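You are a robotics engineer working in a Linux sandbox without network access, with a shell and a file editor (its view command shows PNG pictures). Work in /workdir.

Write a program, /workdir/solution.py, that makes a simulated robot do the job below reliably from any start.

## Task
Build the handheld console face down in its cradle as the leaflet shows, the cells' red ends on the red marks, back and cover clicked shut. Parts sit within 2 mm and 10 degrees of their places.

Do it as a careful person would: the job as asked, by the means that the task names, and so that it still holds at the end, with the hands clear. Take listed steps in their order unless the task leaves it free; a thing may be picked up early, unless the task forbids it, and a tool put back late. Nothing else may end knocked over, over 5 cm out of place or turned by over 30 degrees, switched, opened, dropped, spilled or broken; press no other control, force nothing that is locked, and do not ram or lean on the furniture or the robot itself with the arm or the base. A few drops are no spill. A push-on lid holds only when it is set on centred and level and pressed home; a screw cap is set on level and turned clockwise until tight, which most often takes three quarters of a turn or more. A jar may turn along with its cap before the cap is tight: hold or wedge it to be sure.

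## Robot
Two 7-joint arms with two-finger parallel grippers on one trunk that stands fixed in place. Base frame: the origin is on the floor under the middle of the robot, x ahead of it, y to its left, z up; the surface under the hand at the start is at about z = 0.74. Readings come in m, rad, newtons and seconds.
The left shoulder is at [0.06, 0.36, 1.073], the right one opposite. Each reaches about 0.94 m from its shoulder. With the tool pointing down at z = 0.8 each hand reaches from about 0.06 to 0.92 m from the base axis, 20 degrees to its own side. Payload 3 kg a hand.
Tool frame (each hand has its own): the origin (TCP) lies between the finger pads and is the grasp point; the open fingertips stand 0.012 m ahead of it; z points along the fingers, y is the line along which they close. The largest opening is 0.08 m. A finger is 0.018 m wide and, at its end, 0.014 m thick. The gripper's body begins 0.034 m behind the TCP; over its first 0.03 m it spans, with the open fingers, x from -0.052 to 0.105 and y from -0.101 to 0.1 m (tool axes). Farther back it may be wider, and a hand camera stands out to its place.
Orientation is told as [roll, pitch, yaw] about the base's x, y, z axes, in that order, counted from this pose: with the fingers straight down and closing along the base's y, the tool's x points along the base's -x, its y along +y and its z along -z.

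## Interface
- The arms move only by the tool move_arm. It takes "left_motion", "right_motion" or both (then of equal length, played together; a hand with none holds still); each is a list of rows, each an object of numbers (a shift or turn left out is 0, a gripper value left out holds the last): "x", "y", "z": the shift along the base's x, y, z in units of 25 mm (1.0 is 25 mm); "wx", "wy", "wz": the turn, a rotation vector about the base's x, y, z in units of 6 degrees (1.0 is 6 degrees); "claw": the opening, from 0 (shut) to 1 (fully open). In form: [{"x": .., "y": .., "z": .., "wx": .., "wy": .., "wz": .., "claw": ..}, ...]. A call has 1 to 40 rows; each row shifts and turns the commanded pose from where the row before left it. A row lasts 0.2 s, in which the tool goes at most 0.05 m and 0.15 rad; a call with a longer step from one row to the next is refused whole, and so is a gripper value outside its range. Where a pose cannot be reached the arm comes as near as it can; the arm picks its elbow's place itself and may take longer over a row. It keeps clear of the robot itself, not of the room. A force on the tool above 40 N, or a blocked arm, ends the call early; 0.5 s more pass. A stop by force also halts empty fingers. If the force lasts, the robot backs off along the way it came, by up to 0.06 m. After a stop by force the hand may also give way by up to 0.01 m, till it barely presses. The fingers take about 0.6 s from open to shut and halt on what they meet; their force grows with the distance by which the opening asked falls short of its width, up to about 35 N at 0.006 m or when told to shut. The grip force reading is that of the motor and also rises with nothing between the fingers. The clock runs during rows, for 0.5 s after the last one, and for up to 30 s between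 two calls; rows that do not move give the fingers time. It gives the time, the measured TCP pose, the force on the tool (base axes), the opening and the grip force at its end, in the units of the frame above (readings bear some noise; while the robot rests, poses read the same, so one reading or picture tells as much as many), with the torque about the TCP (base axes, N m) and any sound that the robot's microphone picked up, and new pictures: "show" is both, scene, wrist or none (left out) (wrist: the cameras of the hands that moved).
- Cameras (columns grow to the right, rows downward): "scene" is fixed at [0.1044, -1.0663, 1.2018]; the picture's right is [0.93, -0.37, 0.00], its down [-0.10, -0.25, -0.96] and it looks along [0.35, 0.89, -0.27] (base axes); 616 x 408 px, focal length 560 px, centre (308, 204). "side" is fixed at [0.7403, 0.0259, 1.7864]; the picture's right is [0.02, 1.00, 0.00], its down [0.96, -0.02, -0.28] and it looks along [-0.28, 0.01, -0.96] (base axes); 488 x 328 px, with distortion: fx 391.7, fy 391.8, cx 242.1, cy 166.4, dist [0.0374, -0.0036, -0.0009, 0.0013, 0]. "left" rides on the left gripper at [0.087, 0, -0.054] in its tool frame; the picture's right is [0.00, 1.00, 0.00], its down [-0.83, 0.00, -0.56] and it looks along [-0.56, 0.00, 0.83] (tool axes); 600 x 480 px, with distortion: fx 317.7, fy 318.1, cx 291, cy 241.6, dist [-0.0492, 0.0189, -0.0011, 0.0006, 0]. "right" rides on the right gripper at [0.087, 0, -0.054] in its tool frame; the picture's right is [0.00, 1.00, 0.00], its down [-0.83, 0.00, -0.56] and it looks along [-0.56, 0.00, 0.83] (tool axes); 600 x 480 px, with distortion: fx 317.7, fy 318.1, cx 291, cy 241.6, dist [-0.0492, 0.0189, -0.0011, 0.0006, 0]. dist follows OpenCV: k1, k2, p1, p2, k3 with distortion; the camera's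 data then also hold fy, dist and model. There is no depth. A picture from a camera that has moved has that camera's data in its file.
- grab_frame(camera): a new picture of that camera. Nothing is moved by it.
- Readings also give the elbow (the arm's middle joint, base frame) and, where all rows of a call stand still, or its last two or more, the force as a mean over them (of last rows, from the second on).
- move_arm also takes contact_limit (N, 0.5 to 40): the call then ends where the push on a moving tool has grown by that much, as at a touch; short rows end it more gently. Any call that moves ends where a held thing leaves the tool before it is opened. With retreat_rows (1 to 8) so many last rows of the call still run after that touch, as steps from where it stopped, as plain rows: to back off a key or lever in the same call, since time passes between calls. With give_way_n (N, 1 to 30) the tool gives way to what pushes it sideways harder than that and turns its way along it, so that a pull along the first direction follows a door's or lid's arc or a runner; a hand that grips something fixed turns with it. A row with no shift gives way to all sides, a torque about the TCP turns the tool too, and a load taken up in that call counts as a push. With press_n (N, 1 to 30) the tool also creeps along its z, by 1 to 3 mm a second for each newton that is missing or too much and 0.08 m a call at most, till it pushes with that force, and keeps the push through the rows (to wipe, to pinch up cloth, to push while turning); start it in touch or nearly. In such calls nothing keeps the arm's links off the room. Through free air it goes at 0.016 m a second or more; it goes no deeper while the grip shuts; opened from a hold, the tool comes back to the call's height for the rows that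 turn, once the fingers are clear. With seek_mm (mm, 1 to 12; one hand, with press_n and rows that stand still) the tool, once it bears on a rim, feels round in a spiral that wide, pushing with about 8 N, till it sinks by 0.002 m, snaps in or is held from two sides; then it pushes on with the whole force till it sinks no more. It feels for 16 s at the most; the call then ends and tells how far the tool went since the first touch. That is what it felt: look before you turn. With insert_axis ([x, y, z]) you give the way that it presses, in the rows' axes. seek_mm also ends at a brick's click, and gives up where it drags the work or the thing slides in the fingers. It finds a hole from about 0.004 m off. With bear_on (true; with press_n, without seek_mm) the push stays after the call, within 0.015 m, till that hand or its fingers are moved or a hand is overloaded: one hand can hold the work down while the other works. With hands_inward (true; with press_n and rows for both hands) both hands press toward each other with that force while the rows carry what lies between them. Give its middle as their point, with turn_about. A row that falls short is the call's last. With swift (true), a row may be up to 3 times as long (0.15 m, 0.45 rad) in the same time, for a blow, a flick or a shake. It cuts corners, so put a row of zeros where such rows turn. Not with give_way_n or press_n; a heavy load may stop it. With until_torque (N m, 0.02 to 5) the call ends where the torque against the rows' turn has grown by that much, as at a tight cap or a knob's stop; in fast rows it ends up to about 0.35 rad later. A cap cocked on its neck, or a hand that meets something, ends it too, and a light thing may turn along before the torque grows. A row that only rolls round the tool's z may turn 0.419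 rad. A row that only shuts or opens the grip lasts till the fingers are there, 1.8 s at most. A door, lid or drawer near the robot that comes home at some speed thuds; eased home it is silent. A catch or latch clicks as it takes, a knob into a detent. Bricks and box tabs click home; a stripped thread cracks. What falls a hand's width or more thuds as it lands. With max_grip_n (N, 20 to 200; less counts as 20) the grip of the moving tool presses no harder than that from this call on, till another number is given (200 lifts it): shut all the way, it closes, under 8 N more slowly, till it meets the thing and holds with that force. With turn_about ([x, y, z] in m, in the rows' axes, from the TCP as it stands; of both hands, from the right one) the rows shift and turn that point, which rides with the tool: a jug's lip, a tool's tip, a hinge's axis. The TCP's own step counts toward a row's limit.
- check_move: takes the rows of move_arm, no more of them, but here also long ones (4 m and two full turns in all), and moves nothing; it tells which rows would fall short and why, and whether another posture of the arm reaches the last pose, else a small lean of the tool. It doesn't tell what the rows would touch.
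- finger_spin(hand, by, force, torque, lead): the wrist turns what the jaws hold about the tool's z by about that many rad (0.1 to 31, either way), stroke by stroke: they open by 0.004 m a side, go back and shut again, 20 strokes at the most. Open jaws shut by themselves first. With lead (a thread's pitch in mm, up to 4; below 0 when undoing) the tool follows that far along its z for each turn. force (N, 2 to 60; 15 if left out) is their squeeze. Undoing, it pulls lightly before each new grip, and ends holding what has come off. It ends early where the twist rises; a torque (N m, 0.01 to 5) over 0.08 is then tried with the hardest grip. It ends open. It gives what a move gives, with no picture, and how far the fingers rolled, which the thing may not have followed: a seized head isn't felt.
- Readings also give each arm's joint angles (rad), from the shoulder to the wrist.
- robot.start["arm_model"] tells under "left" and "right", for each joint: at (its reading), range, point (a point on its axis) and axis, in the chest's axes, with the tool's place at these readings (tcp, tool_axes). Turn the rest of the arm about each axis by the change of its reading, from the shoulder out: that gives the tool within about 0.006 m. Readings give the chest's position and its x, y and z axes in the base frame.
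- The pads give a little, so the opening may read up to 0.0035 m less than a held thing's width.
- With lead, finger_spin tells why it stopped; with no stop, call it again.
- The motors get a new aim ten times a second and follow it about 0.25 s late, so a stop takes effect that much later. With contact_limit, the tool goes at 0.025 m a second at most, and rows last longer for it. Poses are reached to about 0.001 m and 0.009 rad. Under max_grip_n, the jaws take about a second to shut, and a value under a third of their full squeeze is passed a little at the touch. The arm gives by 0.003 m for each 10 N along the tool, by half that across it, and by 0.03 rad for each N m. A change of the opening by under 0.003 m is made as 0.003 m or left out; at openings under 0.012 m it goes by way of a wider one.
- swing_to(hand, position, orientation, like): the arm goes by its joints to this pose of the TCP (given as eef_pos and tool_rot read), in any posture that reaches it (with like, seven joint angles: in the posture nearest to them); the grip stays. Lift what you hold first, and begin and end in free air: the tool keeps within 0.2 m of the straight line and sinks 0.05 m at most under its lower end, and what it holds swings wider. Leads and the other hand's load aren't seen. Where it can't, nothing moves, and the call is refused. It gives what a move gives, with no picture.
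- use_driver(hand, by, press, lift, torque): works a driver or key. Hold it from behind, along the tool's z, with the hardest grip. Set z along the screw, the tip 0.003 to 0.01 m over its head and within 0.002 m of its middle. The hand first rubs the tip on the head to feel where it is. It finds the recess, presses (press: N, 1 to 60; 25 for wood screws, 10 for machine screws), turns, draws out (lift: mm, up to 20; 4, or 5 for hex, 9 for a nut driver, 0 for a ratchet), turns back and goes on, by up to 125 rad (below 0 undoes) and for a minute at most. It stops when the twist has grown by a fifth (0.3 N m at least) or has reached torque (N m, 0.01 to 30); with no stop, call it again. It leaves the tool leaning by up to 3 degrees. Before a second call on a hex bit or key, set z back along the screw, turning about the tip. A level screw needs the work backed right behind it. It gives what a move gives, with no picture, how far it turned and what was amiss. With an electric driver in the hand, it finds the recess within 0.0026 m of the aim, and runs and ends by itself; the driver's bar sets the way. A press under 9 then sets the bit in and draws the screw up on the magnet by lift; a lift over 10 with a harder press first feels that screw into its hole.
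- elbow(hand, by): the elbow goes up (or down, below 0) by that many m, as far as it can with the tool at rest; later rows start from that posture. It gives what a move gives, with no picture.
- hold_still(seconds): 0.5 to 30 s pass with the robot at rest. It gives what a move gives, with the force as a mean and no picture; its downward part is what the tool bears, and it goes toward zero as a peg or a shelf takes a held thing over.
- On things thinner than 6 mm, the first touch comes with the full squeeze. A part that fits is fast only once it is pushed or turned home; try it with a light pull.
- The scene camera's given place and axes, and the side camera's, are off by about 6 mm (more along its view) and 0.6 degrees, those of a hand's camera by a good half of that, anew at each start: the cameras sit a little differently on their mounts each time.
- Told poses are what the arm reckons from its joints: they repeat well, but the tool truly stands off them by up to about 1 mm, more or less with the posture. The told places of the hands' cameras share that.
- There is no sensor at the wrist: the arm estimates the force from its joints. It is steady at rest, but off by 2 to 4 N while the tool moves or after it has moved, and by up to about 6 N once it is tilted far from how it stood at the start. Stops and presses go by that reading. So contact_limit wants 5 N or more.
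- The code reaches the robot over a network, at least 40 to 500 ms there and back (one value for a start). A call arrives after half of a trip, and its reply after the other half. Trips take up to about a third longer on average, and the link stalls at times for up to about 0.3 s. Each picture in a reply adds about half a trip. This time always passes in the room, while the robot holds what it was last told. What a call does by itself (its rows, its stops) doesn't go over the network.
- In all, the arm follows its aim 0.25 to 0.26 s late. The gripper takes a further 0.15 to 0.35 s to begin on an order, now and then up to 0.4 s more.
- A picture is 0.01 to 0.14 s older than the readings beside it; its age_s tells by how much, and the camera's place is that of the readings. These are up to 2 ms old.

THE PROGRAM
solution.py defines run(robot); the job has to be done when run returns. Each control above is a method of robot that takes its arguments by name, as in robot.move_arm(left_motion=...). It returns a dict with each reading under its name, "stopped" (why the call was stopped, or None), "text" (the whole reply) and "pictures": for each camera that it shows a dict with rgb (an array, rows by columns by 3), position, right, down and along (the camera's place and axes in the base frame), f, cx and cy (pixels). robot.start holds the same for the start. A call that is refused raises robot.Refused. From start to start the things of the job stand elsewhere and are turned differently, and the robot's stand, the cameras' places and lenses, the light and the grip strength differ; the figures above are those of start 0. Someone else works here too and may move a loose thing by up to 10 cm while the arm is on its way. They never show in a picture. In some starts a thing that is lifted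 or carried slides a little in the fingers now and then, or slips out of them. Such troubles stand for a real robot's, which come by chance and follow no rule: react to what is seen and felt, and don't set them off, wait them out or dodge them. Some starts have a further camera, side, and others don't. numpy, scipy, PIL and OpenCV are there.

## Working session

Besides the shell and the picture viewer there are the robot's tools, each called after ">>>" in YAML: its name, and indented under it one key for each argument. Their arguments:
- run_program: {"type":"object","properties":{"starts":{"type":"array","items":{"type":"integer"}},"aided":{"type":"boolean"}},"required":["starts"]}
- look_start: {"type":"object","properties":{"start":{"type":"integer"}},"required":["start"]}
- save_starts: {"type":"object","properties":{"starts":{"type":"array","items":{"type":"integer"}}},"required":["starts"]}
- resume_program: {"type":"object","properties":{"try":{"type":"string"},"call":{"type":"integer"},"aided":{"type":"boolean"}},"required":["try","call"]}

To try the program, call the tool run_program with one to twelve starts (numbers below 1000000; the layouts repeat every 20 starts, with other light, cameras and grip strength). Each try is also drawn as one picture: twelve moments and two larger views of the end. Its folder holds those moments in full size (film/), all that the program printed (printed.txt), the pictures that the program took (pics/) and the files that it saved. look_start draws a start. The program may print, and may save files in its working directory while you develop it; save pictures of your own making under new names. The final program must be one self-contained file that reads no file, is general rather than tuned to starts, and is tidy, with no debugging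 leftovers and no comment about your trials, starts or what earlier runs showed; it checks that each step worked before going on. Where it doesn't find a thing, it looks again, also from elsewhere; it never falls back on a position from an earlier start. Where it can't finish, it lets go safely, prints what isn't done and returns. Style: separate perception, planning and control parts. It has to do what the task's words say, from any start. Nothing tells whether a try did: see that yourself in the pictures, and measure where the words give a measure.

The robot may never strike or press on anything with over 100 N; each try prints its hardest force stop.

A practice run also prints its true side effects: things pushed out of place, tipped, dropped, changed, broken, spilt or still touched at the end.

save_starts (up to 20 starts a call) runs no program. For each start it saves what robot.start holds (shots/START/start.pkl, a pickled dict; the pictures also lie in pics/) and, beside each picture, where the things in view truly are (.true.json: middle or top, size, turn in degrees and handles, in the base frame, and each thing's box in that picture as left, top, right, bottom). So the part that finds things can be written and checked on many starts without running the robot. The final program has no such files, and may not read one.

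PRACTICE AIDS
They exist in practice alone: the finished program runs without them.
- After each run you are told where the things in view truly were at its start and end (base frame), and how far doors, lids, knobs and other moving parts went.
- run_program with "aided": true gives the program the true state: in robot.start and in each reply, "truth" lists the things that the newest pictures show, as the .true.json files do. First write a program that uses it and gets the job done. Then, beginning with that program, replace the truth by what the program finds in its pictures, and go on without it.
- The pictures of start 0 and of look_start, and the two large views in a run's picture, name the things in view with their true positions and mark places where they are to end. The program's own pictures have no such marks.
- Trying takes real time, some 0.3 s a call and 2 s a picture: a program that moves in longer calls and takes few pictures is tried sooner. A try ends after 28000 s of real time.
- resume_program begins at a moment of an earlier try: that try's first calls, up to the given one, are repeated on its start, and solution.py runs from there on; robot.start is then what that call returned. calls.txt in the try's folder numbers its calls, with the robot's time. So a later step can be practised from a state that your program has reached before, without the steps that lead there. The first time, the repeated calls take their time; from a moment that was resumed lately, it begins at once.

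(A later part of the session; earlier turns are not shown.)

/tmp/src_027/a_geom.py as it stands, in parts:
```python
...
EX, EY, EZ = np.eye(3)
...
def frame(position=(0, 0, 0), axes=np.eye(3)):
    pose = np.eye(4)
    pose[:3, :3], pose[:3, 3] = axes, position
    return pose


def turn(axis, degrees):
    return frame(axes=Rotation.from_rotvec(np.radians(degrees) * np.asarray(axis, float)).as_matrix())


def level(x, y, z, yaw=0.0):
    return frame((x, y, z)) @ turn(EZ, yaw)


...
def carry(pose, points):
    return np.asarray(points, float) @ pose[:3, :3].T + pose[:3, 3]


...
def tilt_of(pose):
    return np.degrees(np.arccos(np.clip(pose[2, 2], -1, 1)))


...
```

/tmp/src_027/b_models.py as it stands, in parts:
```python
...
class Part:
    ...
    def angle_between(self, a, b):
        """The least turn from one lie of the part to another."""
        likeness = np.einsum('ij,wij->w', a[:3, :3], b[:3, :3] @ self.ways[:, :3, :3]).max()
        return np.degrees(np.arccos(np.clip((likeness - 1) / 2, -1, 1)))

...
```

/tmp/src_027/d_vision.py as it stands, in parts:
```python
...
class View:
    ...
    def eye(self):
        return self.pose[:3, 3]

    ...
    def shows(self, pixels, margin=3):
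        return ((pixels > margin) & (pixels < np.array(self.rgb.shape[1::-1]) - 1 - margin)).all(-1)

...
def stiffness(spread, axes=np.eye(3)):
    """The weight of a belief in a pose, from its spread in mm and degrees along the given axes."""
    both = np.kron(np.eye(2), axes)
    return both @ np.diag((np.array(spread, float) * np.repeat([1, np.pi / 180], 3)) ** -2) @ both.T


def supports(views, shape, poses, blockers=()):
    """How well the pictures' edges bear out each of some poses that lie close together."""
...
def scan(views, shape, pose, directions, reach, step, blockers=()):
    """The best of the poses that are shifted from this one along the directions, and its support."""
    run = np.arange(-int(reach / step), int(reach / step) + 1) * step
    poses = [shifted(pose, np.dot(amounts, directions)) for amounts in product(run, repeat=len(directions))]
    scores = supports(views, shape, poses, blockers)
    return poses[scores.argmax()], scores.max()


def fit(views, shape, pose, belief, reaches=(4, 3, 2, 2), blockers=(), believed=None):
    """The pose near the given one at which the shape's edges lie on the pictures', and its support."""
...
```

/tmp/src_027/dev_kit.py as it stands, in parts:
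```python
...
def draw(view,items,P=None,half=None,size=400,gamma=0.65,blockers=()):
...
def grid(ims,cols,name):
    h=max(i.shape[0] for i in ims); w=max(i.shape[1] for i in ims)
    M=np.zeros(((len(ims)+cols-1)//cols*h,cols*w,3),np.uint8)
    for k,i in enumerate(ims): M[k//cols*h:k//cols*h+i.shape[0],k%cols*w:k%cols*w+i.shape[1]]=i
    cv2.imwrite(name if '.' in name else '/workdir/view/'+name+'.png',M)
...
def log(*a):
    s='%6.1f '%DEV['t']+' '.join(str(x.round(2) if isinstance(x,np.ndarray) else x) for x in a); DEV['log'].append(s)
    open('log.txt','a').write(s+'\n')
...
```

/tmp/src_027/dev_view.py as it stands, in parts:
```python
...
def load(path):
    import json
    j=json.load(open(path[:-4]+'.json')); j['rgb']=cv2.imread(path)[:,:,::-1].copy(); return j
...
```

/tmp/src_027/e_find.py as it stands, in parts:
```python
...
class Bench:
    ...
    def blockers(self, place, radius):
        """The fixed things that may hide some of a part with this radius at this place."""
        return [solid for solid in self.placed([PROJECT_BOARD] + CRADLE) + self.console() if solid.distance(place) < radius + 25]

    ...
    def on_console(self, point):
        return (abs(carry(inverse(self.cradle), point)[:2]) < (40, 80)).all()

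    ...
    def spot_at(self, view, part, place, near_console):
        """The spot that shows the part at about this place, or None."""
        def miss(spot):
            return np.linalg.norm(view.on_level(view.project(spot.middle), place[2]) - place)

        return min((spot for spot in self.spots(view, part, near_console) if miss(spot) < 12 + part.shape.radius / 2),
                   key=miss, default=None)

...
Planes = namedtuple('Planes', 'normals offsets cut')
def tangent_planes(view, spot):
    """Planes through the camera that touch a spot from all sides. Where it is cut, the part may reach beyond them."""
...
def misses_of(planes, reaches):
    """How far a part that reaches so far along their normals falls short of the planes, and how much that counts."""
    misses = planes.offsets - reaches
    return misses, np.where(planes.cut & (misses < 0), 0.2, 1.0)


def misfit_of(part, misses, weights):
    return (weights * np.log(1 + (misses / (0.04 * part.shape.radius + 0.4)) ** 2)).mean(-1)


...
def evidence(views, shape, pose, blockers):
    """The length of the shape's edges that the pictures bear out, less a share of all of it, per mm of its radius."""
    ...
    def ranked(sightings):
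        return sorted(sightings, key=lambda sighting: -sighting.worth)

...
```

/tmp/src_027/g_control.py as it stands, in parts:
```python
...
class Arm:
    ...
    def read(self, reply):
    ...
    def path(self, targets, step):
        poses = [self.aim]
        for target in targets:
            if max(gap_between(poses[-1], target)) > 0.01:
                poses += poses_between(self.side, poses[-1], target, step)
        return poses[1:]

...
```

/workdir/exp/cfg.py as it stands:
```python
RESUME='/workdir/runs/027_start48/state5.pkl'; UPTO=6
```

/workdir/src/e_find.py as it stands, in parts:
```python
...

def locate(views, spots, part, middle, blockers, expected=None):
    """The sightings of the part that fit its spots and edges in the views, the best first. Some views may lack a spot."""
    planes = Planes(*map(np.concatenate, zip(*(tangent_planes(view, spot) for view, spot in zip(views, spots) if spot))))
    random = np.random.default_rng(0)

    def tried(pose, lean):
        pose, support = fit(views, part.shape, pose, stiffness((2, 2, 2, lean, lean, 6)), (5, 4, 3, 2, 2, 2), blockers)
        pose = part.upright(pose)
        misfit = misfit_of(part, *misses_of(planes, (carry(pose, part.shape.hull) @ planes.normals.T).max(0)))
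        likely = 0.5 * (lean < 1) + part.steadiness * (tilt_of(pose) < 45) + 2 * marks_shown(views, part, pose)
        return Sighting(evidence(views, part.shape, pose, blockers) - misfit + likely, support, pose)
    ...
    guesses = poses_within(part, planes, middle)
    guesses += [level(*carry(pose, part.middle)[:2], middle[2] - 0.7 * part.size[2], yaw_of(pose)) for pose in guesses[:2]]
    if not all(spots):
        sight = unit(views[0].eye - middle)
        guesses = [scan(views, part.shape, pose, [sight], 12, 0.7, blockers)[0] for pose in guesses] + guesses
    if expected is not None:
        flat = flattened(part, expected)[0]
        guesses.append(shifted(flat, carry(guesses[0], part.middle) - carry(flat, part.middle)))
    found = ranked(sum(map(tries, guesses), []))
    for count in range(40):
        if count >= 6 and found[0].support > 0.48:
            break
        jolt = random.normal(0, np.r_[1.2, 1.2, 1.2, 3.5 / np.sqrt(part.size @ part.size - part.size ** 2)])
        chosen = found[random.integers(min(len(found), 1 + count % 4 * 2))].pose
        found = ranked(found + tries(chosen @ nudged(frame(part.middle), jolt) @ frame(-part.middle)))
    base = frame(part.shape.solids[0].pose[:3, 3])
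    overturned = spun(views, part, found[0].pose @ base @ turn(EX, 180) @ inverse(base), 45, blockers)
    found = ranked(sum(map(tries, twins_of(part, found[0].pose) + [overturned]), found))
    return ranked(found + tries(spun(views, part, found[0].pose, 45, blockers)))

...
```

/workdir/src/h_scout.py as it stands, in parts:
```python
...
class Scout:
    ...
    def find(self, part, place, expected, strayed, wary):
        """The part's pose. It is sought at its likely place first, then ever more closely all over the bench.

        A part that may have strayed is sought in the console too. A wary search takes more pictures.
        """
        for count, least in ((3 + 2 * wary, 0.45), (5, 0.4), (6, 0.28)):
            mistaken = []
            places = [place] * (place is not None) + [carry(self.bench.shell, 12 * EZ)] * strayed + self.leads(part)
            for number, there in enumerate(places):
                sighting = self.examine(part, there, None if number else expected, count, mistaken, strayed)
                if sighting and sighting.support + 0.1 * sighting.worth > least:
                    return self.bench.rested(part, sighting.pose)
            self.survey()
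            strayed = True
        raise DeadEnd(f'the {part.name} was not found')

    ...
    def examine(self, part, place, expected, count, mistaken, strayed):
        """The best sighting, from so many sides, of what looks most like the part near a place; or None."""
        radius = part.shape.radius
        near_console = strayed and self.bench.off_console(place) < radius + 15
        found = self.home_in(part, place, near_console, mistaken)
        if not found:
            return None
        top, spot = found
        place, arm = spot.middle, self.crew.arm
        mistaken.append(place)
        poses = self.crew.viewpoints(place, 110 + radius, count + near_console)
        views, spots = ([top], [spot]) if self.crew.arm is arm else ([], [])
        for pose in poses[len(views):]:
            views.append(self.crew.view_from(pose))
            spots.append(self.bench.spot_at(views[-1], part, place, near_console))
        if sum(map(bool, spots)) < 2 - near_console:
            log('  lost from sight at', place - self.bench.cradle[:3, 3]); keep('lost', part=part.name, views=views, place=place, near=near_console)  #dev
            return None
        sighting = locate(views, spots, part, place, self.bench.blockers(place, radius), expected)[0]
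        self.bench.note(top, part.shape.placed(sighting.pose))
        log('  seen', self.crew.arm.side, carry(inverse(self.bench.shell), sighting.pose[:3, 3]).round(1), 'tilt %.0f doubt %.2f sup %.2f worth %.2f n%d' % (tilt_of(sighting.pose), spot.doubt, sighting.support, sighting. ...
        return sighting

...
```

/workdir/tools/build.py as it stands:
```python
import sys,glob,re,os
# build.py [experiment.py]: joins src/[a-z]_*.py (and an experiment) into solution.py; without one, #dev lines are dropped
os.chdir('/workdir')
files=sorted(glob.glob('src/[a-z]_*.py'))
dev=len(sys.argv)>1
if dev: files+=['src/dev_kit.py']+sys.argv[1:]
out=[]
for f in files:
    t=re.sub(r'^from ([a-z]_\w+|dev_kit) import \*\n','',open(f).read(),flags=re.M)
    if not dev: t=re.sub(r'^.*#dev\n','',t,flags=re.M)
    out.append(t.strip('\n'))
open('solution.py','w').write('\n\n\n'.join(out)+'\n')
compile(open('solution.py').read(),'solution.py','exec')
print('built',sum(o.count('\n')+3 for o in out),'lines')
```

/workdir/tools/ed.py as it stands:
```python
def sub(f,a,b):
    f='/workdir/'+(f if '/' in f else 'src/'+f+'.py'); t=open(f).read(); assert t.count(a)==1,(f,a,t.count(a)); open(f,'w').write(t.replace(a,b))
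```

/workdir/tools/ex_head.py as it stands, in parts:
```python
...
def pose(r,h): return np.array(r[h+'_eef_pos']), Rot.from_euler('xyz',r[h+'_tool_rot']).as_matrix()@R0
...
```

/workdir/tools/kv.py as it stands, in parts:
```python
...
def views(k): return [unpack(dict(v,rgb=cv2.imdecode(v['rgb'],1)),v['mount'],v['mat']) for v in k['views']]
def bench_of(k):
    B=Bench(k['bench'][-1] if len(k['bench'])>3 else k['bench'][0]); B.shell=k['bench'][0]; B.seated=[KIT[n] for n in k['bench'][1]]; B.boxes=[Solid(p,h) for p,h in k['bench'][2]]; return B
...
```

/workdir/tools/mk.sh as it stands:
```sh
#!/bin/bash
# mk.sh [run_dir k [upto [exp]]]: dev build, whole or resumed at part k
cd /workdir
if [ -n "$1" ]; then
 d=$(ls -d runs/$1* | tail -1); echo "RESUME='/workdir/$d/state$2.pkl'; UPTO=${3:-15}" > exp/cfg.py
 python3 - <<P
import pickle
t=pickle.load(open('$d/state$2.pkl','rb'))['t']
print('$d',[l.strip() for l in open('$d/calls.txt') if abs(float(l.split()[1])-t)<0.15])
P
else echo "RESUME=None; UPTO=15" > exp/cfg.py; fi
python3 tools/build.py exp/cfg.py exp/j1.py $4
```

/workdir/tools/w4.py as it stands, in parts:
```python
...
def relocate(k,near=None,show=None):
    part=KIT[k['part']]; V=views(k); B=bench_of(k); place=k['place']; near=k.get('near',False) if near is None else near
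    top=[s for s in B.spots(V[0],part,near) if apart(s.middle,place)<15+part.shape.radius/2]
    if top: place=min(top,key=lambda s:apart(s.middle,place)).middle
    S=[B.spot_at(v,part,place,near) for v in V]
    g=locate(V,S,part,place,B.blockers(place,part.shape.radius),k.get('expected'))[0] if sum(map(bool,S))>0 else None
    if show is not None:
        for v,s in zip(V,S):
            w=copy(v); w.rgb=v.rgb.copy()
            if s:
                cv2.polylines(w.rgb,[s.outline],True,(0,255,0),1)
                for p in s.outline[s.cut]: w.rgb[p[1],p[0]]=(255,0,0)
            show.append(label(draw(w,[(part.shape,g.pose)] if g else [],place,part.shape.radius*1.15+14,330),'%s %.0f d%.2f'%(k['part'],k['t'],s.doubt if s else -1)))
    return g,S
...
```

```bash
cd /workdir/tools; export OMP_NUM_THREADS=1; cat > /tmp/t1.py <<'E'
import sys; sys.path.insert(0,'/workdir/tools')
from w4 import *
D=pickle.load(open('/workdir/data/near.pkl','rb')); ims=[]
for i in (58,69,70,62):
    k=D[i]; part=KIT[k['part']]; V=views(k); B=bench_of(k); T=k['truth'][0]; place=k['place']
    S=[B.spot_at(v,part,place,True) for v in V]; bl=B.blockers(place,part.shape.radius)
    planes = Planes(*map(np.concatenate, zip(*(tangent_planes(view, spot) for view, spot in zip(V, S) if spot))))
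    def rate(pose):
        return 'ev %.2f misfit %.2f sup %.2f'%(evidence(V,part.shape,pose,bl),misfit_of(part, *misses_of(planes, (carry(pose, part.shape.hull) @ planes.normals.T).max(0))),supports(V,part.shape,[pose],bl)[0])
    print(i,'found',rate(k['pose']),T)
    t=time.time(); best=[]
    for axes in Rotation.create_group('O').as_matrix():
        if abs(axes[1,1])<.5 or axes[1,1]<0: continue
        for yaw in range(0,360,10):
            p=frame(place)@turn(EZ,yaw)@frame((0,0,0),axes)@frame(-part.middle)
            p,s=scan(V,part.shape,p,np.eye(3),6,1.5,bl); best.append((s,p))
    best.sort(key=lambda b:-b[0]); print(time.time()-t)
    F=[fit(V,part.shape,p,stiffness((2,2,2,6,6,6)),(5,4,3,2,2,2),bl)[0] for s,p in best[:12]]
    F.sort(key=lambda p:-evidence(V,part.shape,p,bl))
    for p in F[:3]: print('  ',rate(p),'tilt %.0f'%tilt_of(p),(carry(p,part.middle)-1000*np.array(T['centre'])).round(1))
    for v,s in list(zip(V,S))[:4]:
        w=copy(v); w.rgb=v.rgb.copy()
        if s: cv2.polylines(w.rgb,[s.outline],True,(0,255,0),1)
        ims.append(draw(w,[(part.shape,F[0])],place,28,330))
grid(ims,4,'kv')
E
python3 /tmp/t1.py
```

```text
58 found ev 0.69 misfit 0.48 sup 0.37 {'name': 'shoulder key', 'centre': [0.653, 0.028, 0.768], 'size': [0.031, 0.009, 0.01], 'yaw': -110.0, 'tilt': 0, 'foot_top_z': [0.763, 0.773]}
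13.38985300064087
   ev 1.43 misfit 0.95 sup 0.39 tilt 91 [-0.1  0.6  0.5]
   ev 1.27 misfit 0.83 sup 0.36 tilt 92 [-1.3  0.8  0.4]
   ev 0.96 misfit 0.88 sup 0.35 tilt 90 [-0.1  0.4  0.4]
69 found ev -0.28 misfit 0.79 sup 0.22 {'name': 'shoulder key', 'centre': [0.712, -0.101, 0.768], 'size': [0.031, 0.009, 0.01], 'yaw': 53.0, 'tilt': 0, 'foot_top_z': [0.763, 0.773]}
13.299517154693604
   ev 1.70 misfit 1.04 sup 0.48 tilt 1 [-0.3  1.5  0.4]
   ev 1.48 misfit 1.16 sup 0.42 tilt 90 [-0.8  1.8  0.9]
   ev 1.47 misfit 1.18 sup 0.44 tilt 90 [-0.9  1.7  0.9]
70 found ev 0.79 misfit 1.23 sup 0.35 {'name': 'shoulder key', 'centre': [0.712, -0.101, 0.768], 'size': [0.031, 0.009, 0.01], 'yaw': 53.0, 'tilt': 0, 'foot_top_z': [0.763, 0.773]}
19.002095460891724
   ev 1.70 misfit 1.17 sup 0.47 tilt 1 [-0.6  1.3  0.3]
   ev 1.32 misfit 1.39 sup 0.44 tilt 90 [-1.1 -0.3  0.6]
   ev 1.31 misfit 1.26 sup 0.40 tilt 90 [-1.   1.6  0.7]
62 found ev 0.51 misfit 0.50 sup 0.30 {'name': 'shoulder key', 'centre': [0.61, 0.067, 0.77], 'size': [0.031, 0.009, 0.01], 'yaw': -61.0, 'tilt': 85, 'foot_top_z': [0.763, 0.777]}
13.029209852218628
   ev 0.99 misfit 0.79 sup 0.35 tilt 87 [-0.3  0.7  1.3]
   ev 0.47 misfit 0.93 sup 0.29 tilt 92 [-0.5 -0.6  0.5]
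   ev 0.39 misfit 0.80 sup 0.28 tilt 92 [-0.6  2.2  0.7]
```

View /workdir/view/kv.png

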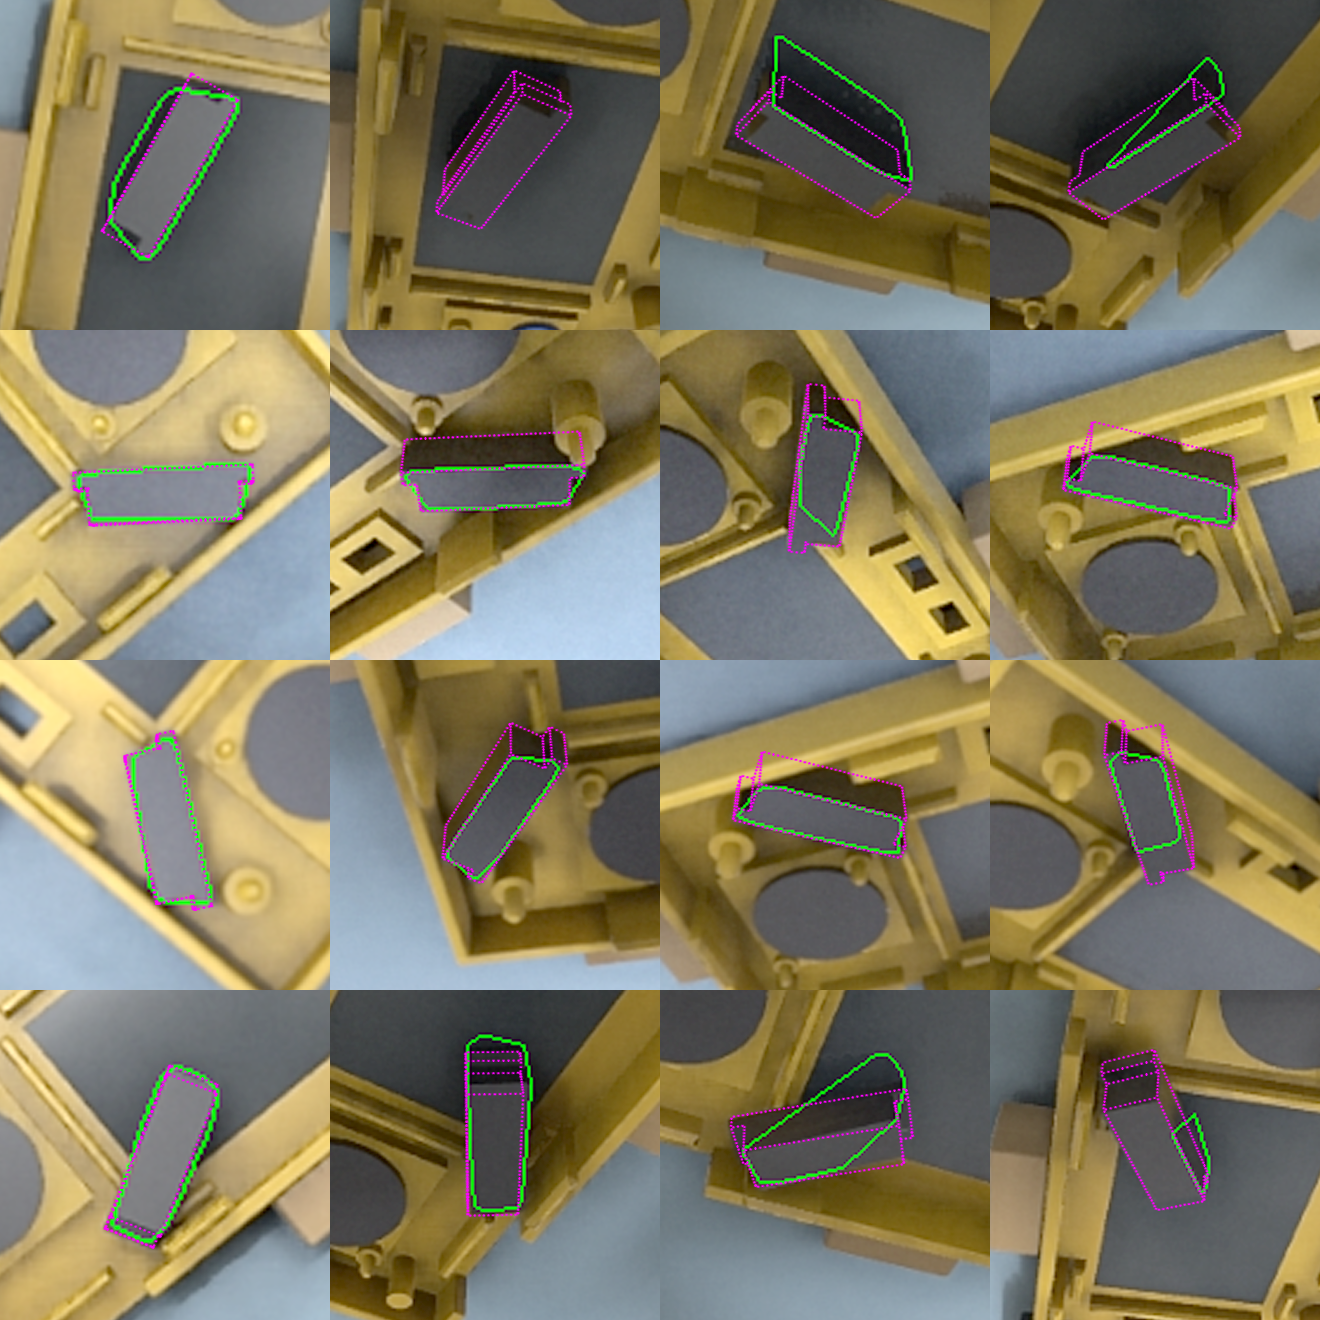

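```bash
cd /workdir/tools; cat > st2.py <<'E'
import glob,re,sys,collections,numpy as np
lo=int(sys.argv[1]); G=collections.defaultdict(list)
for d in sorted(glob.glob('/workdir/runs/*_start*')):
    if int(d.split('/')[-1][:3])<lo: continue
    try: L=open(d+'/log.txt').read().split('\n')
    except: continue
    for l in L:
        w=l.split()
        if len(w)>1 and w[1] in('BLUE','RED','CROSS','LEFT','RIGHT','START','LOUDSPEAKER','SCREEN','TEAL','PURPLE','CIRCUIT','BACK','NEAR','FAR','COVER'): part=w[1]
        m=re.search(r'seen \w+ \[(.*?)\] tilt (\S+) doubt (\S+) sup (\S+) worth (\S+) n(\d) ?(TRUE \[(.*?)\])?',l)
        if m:
            p=[float(x) for x in m.group(1).split()]; true=m.group(8) is not None and np.linalg.norm([float(x) for x in m.group(8).split()])<9
            zone='in' if abs(p[0])<55 and abs(p[1])<95 else 'out'
            G[zone,true].append((float(m.group(4))+.1*float(m.group(5)),part[:5],d.split('/')[-1].replace('_start',':'),w[0],float(m.group(3))))
for (z,t),v in sorted(G.items()):
    v.sort(reverse=not t); print(z,t,len(v),'  '.join('%.2f %s %s@%s d%.1f'%x for x in v[:16]))
E
python3 st2.py 25
```

```text
in False 5 0.23 RIGHT 027:50@1429.0 d1.2  0.07 RIGHT 027:51@2078.5 d0.4  0.05 RIGHT 027:51@2205.7 d1.0  -0.03 RIGHT 027:51@2365.0 d1.2  -0.11 FAR 026:54@1649.2 d1.4
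in True 105 0.08 RIGHT 027:51@1581.3 d0.4  0.12 RIGHT 027:51@1366.2 d0.5  0.12 RIGHT 027:51@705.2 d0.7  0.14 RIGHT 027:51@2276.2 d0.5  0.26 RIGHT 027:51@1036.2 d0.6  0.28 RIGHT 027:58@2569.7 d0.5  0.29 RIGHT 027:51@1942.9 d0.5  0.30 RIGHT 027:50@758.9 d0.5  0.31 RIGHT 027:51@824.9 d0.5  0.31 RED 027:58@1278.5 d0.3  0.31 RIGHT 027:50@1061.2 d0.5  0.32 RED 027:58@693.2 d0.3  0.32 RED 027:58@647.0 d0.4  0.33 RIGHT 027:51@996.2 d0.5  0.33 RIGHT 027:50@1180.8 d0.6  0.34 RED 027:58@1121.0 d0.3
out False 135 0.42 RIGHT 027:51@745.3 d0.7  0.42 RIGHT 027:51@1115.9 d0.7  0.37 RIGHT 026:50@674.0 d0.7  0.35 RIGHT 027:50@779.0 d0.7  0.35 RIGHT 026:48@732.6 d0.8  0.35 RIGHT 026:48@712.8 d0.7  0.34 RIGHT 027:51@2158.1 d0.7  0.34 RIGHT 027:50@793.1 d0.7  0.33 RIGHT 027:50@825.5 d0.8  0.32 RIGHT 027:51@1633.9 d0.7  0.32 RIGHT 027:50@1289.8 d0.7  0.32 RIGHT 027:50@1002.8 d0.8  0.31 RIGHT 027:51@1098.8 d0.7  0.31 RIGHT 027:51@1290.7 d0.7  0.31 FAR 025:45@1844.1 d0.9  0.30 RIGHT 027:50@1265.2 d0.8
out True 495 0.45 START 025:47@466.2 d0.1  0.46 START 025:47@534.5 d0.1  0.46 LEFT 026:55@357.4 d0.5  0.48 START 026:54@504.5 d0.1  0.49 NEAR 025:44@1623.6 d0.3  0.51 CROSS 025:42@1011.5 d0.1  0.52 NEAR 025:44@1560.5 d0.3  0.52 NEAR 025:44@2121.3 d0.3  0.53 NEAR 025:44@2209.6 d0.3  0.53 CROSS 025:42@765.1 d0.1  0.54 NEAR 025:44@1527.9 d0.3  0.54 NEAR 025:44@1704.3 d0.2  0.54 NEAR 025:44@1592.0 d0.2  0.54 NEAR 025:44@1963.7 d0.3  0.55 NEAR 025:44@1864.3 d0.3  0.55 NEAR 025:44@1671.8 d0.2
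```

```bash
cd /workdir/tools; export OMP_NUM_THREADS=1; cat > /tmp/e.py <<'E'
from ed import sub
sub('e_find','''def locate(views, spots, part, middle, blockers, expected=None):
    """The sightings of the part that fit its spots and edges in the views, the best first. Some views may lack a spot."""
''','''def flat_lies(views, part, middle, blockers):
    """The poses near a place, each flat on a long side of the part, that the pictures' edges bear out best."""
    lies = []
    for axes, yaw in product(Rotation.create_group('O').as_matrix(), range(0, 90, 10)):
        lie = level(*middle, yaw) @ frame(axes=axes) @ frame(-part.middle)
        if abs(axes[2]) @ part.size < 1.3 * np.median(part.size) and all(part.angle_between(lie, other) > 8 for other in lies):
            lies.append(lie)
    scans = [scan(views, part.shape, lie, np.eye(3), 6, 1.5, blockers) for lie in lies]
    return [pose for pose, _ in sorted(scans, key=lambda s: -s[1])[:10]]


def locate(views, spots, part, middle, blockers, expected, thorough):
    """The sightings of the part that fit its spots and edges in the views, the best first.

    Some views may lack a spot. A thorough search does not count on the spots if they lead to no good sighting.
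    """
''')
sub('e_find','''    found = ranked(sum(map(tries, guesses), []))
''','''    found = ranked(sum(map(tries, guesses), []))
    if thorough and found[0].support < 0.42:
        found = ranked(sum(map(tries, flat_lies(views, part, middle, blockers)), found))
''')
sub('h_scout','''self.bench.blockers(place, radius), expected)[0]''','''self.bench.blockers(place, radius), expected, near_console)[0]''')
sub('h_scout','''        for count, least in ((3 + 2 * wary, 0.45), (5, 0.4), (6, 0.28)):''','''        for count, least in ((3 + 2 * wary, 0.45), (5, 0.43), (6, 0.35)):''')
sub('h_scout','''                if sighting and sighting.support + 0.1 * sighting.worth > least:''','''                if sighting and sighting.support + 0.1 * sighting.worth + 0.11 * self.bench.on_console(sighting.pose[:3, 3]) > least:''')
sub('h_scout','''        A part that may have strayed is sought in the console too. A wary search takes more pictures.''','''        A part that may have strayed is sought in the console too, where less of it shows. A wary search takes more pictures.''')
E
PYTHONPATH=. python3 /tmp/e.py; sed -i "s/k.get('expected'))\[0\]/k.get('expected'),near)[0]/" w4.py; grep -n "locate(" *.py | cut -c1-150; python3 w10.py "i in (25,58,62,63,64,69,70,85,86,89,91)"; cat w9.py; python3 w9.py 027_start41 nothing,check cross 600:720
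```

```text
t4.py:19:        F=locate(V,[p.outline for p in sp],KIT[name],sp[0].middle,[PROJECT_BOARD.moved(S)])
t6.py:15:            F=locate(V,[p.outline for p in sp],KIT[name],sp[0].middle,[PROJECT_BOARD.moved(S)])
w10.py:16:    k=D[i]; part=KIT[k['part']]; t0=time.time(); g,S=relocate(k,True); T=k['truth'][0]; t=T.get('tilt') or 0
w4.py:3:def relocate(k,near=None,show=None):
w4.py:8:    g=locate(V,S,part,place,B.blockers(place,part.shape.radius),k.get('expected'),near)[0] if sum(map(bool,S))>0 else None
w4.py:21:            t=time.time(); g,S=relocate(k,True if len(sys.argv)>4 else None,ims); DEV['truth']=k['truth']; part=KIT[k['part']]
w7.py:5:    k=D[i]; part=KIT[k['part']]; g,S=relocate(k,bench_of(k).off_console(k["place"])<part.shape.radius+15 and k.get("expected") is not None or 
25 026_start49 far cell 1432 4 [  0.   160.     0.46   3.53  18.89  10.88]
62 027_start50 right shoulder key 759 4 [93.35 85.    0.42  1.34  1.17 21.73]
63 027_start50 right shoulder key 888 6 [85.34 85.    0.38  0.3   2.8  31.61]
64 027_start50 right shoulder key 961 5 [94.33 85.    0.35  0.43  2.69 34.08]
85 027_start58 red key 386 4 [90.   98.    0.32  0.49  0.42  9.73]
86 027_start58 red key 494 6 [90.   98.    0.3   0.81  0.65 14.01]
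89 027_start58 left shoulder key 2150 4 [ 90.   114.     0.4    0.59   3.43  23.38]
91 027_start58 right shoulder key 2441 5 [ 90.   113.     0.35   0.88   2.57  37.07]
11 bad 8 [57.55 76.18  0.4   1.11  3.33 23.5 ]
# masks of the in-console search: w9.py RUN tags part t0:t1
from kv import *
ims=[]; rng=[float(x) for x in sys.argv[4].split(':')]
for k in kept(sys.argv[1]):
    if k['tag'] in sys.argv[2].split(',') and sys.argv[3] in k.get('part','') and rng[0]<=k['t']<=rng[1]:
        part=KIT[k['part']]; B=bench_of(k); place=k['place'] if len(sys.argv)<6 else carry(B.shell,eval(sys.argv[5]))
        for v in views(k)[:4]:
            bare,alike=B.backdrop(v,part); w=copy(v); w.rgb=v.rgb.copy(); r=np.linalg.norm(v.ridges,axis=2)
            w.rgb=np.uint8(np.clip(r,0,1)[...,None]*np.array([200,200,200])); w.rgb[alike,2]=120; w.rgb[bare,0]=120; w.rgb[B.strange_edges(v)]=(255,255,0)
            for o in B.patches(v,part,True)[0]: cv2.polylines(w.rgb,[o],True,(0,255,0),1)
            ims+=[draw(v,[],place,part.shape.radius+26,330),draw(tinted(v),[],place,part.shape.radius+26,330,1),draw(w,[],place,part.shape.radius+26,330,1)]
n=len(ims)//3; ims=ims[:12]; n=len(ims)//3
grid(ims[0::3]+ims[1::3]+ims[2::3],n,'kv')Traceback (most recent call last):
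  File "/workdir/tools/w9.py", line 6, in <module>
    part=KIT[k['part']]; B=bench_of(k); place=k['place'] if len(sys.argv)<6 else carry(B.shell,eval(sys.argv[5]))
                                              ~^^^^^^^^^
KeyError: 'place'
```

```bash
cd /workdir/tools; export OMP_NUM_THREADS=1; python3 w9.py 027_start41 check cross 600:720 "(4,-54,12)"; sed -n '/CROSS KEY/,$p' ../runs/027_start41/log.txt | sed -n '8,18p' | cut -c1-170
```

```text
 644.6    lifted [-0.   -0.03 -1.12 -0.37  0.56 -0.39] 0.57 26.8
 654.5   DROP [ -0. -64.  32.]
 654.5   SETBACK dropped
 664.0    shell [ 0.05  0.07  0.11  0.03 -0.11  0.03] 0.49
 664.0   CHECK [0.14 0.11 0.2 ] [ 0.8 -0.6 -0. ] 0.20 col 0.38 TRUE [ 0.7 -5.2  8.5] tilt 73
 682.6   seen right [-91.5 -44.5  -2.9] tilt 90 doubt 0.66 sup 0.19 worth -1.36 n4 TRUE [ 91.3 -13.7  14.6] tilt 73
 692.0   nothing at [-75.43 -86.6    1.  ]
 694.2   nothing at [-85.9  -45.91   1.  ]
 702.6   seen right [-122.3 -241.5   -0.8] tilt 90 doubt 0.80 sup 0.10 worth -1.52 n3 TRUE [122.7 185.5  12.6] tilt 73
 716.6   seen right [-143.1  179.2    8.2] tilt 52 doubt 0.75 sup 0.26 worth -2.20 n3 TRUE [ 144.3 -238.1    0.4] tilt 73
 728.0   seen right [-136.6   92.4    5.9] tilt 41 doubt 0.70 sup 0.09 worth -3.12 n3 TRUE [ 144.7 -150.3    2. ] tilt 73
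```

View /workdir/view/kv.png

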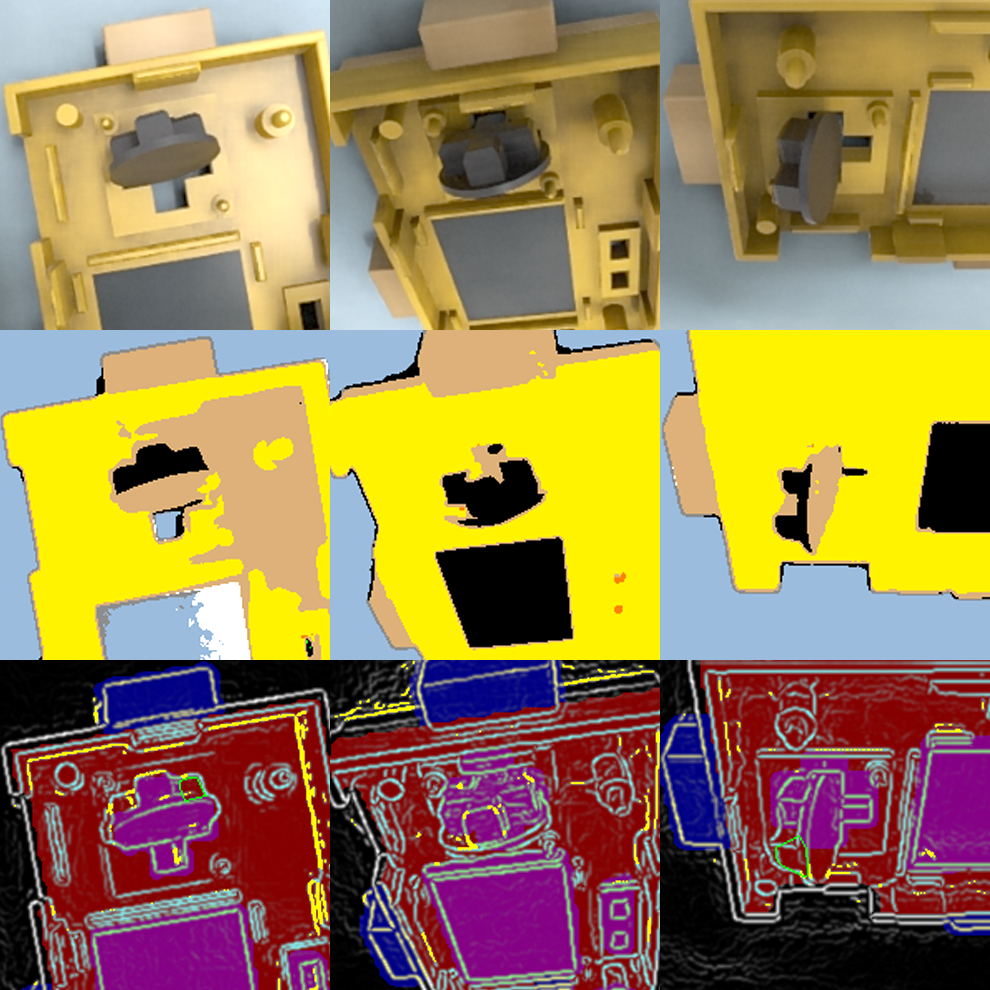

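```bash
cd /workdir; tools/mk.sh
```

```text
built 2229 lines
```

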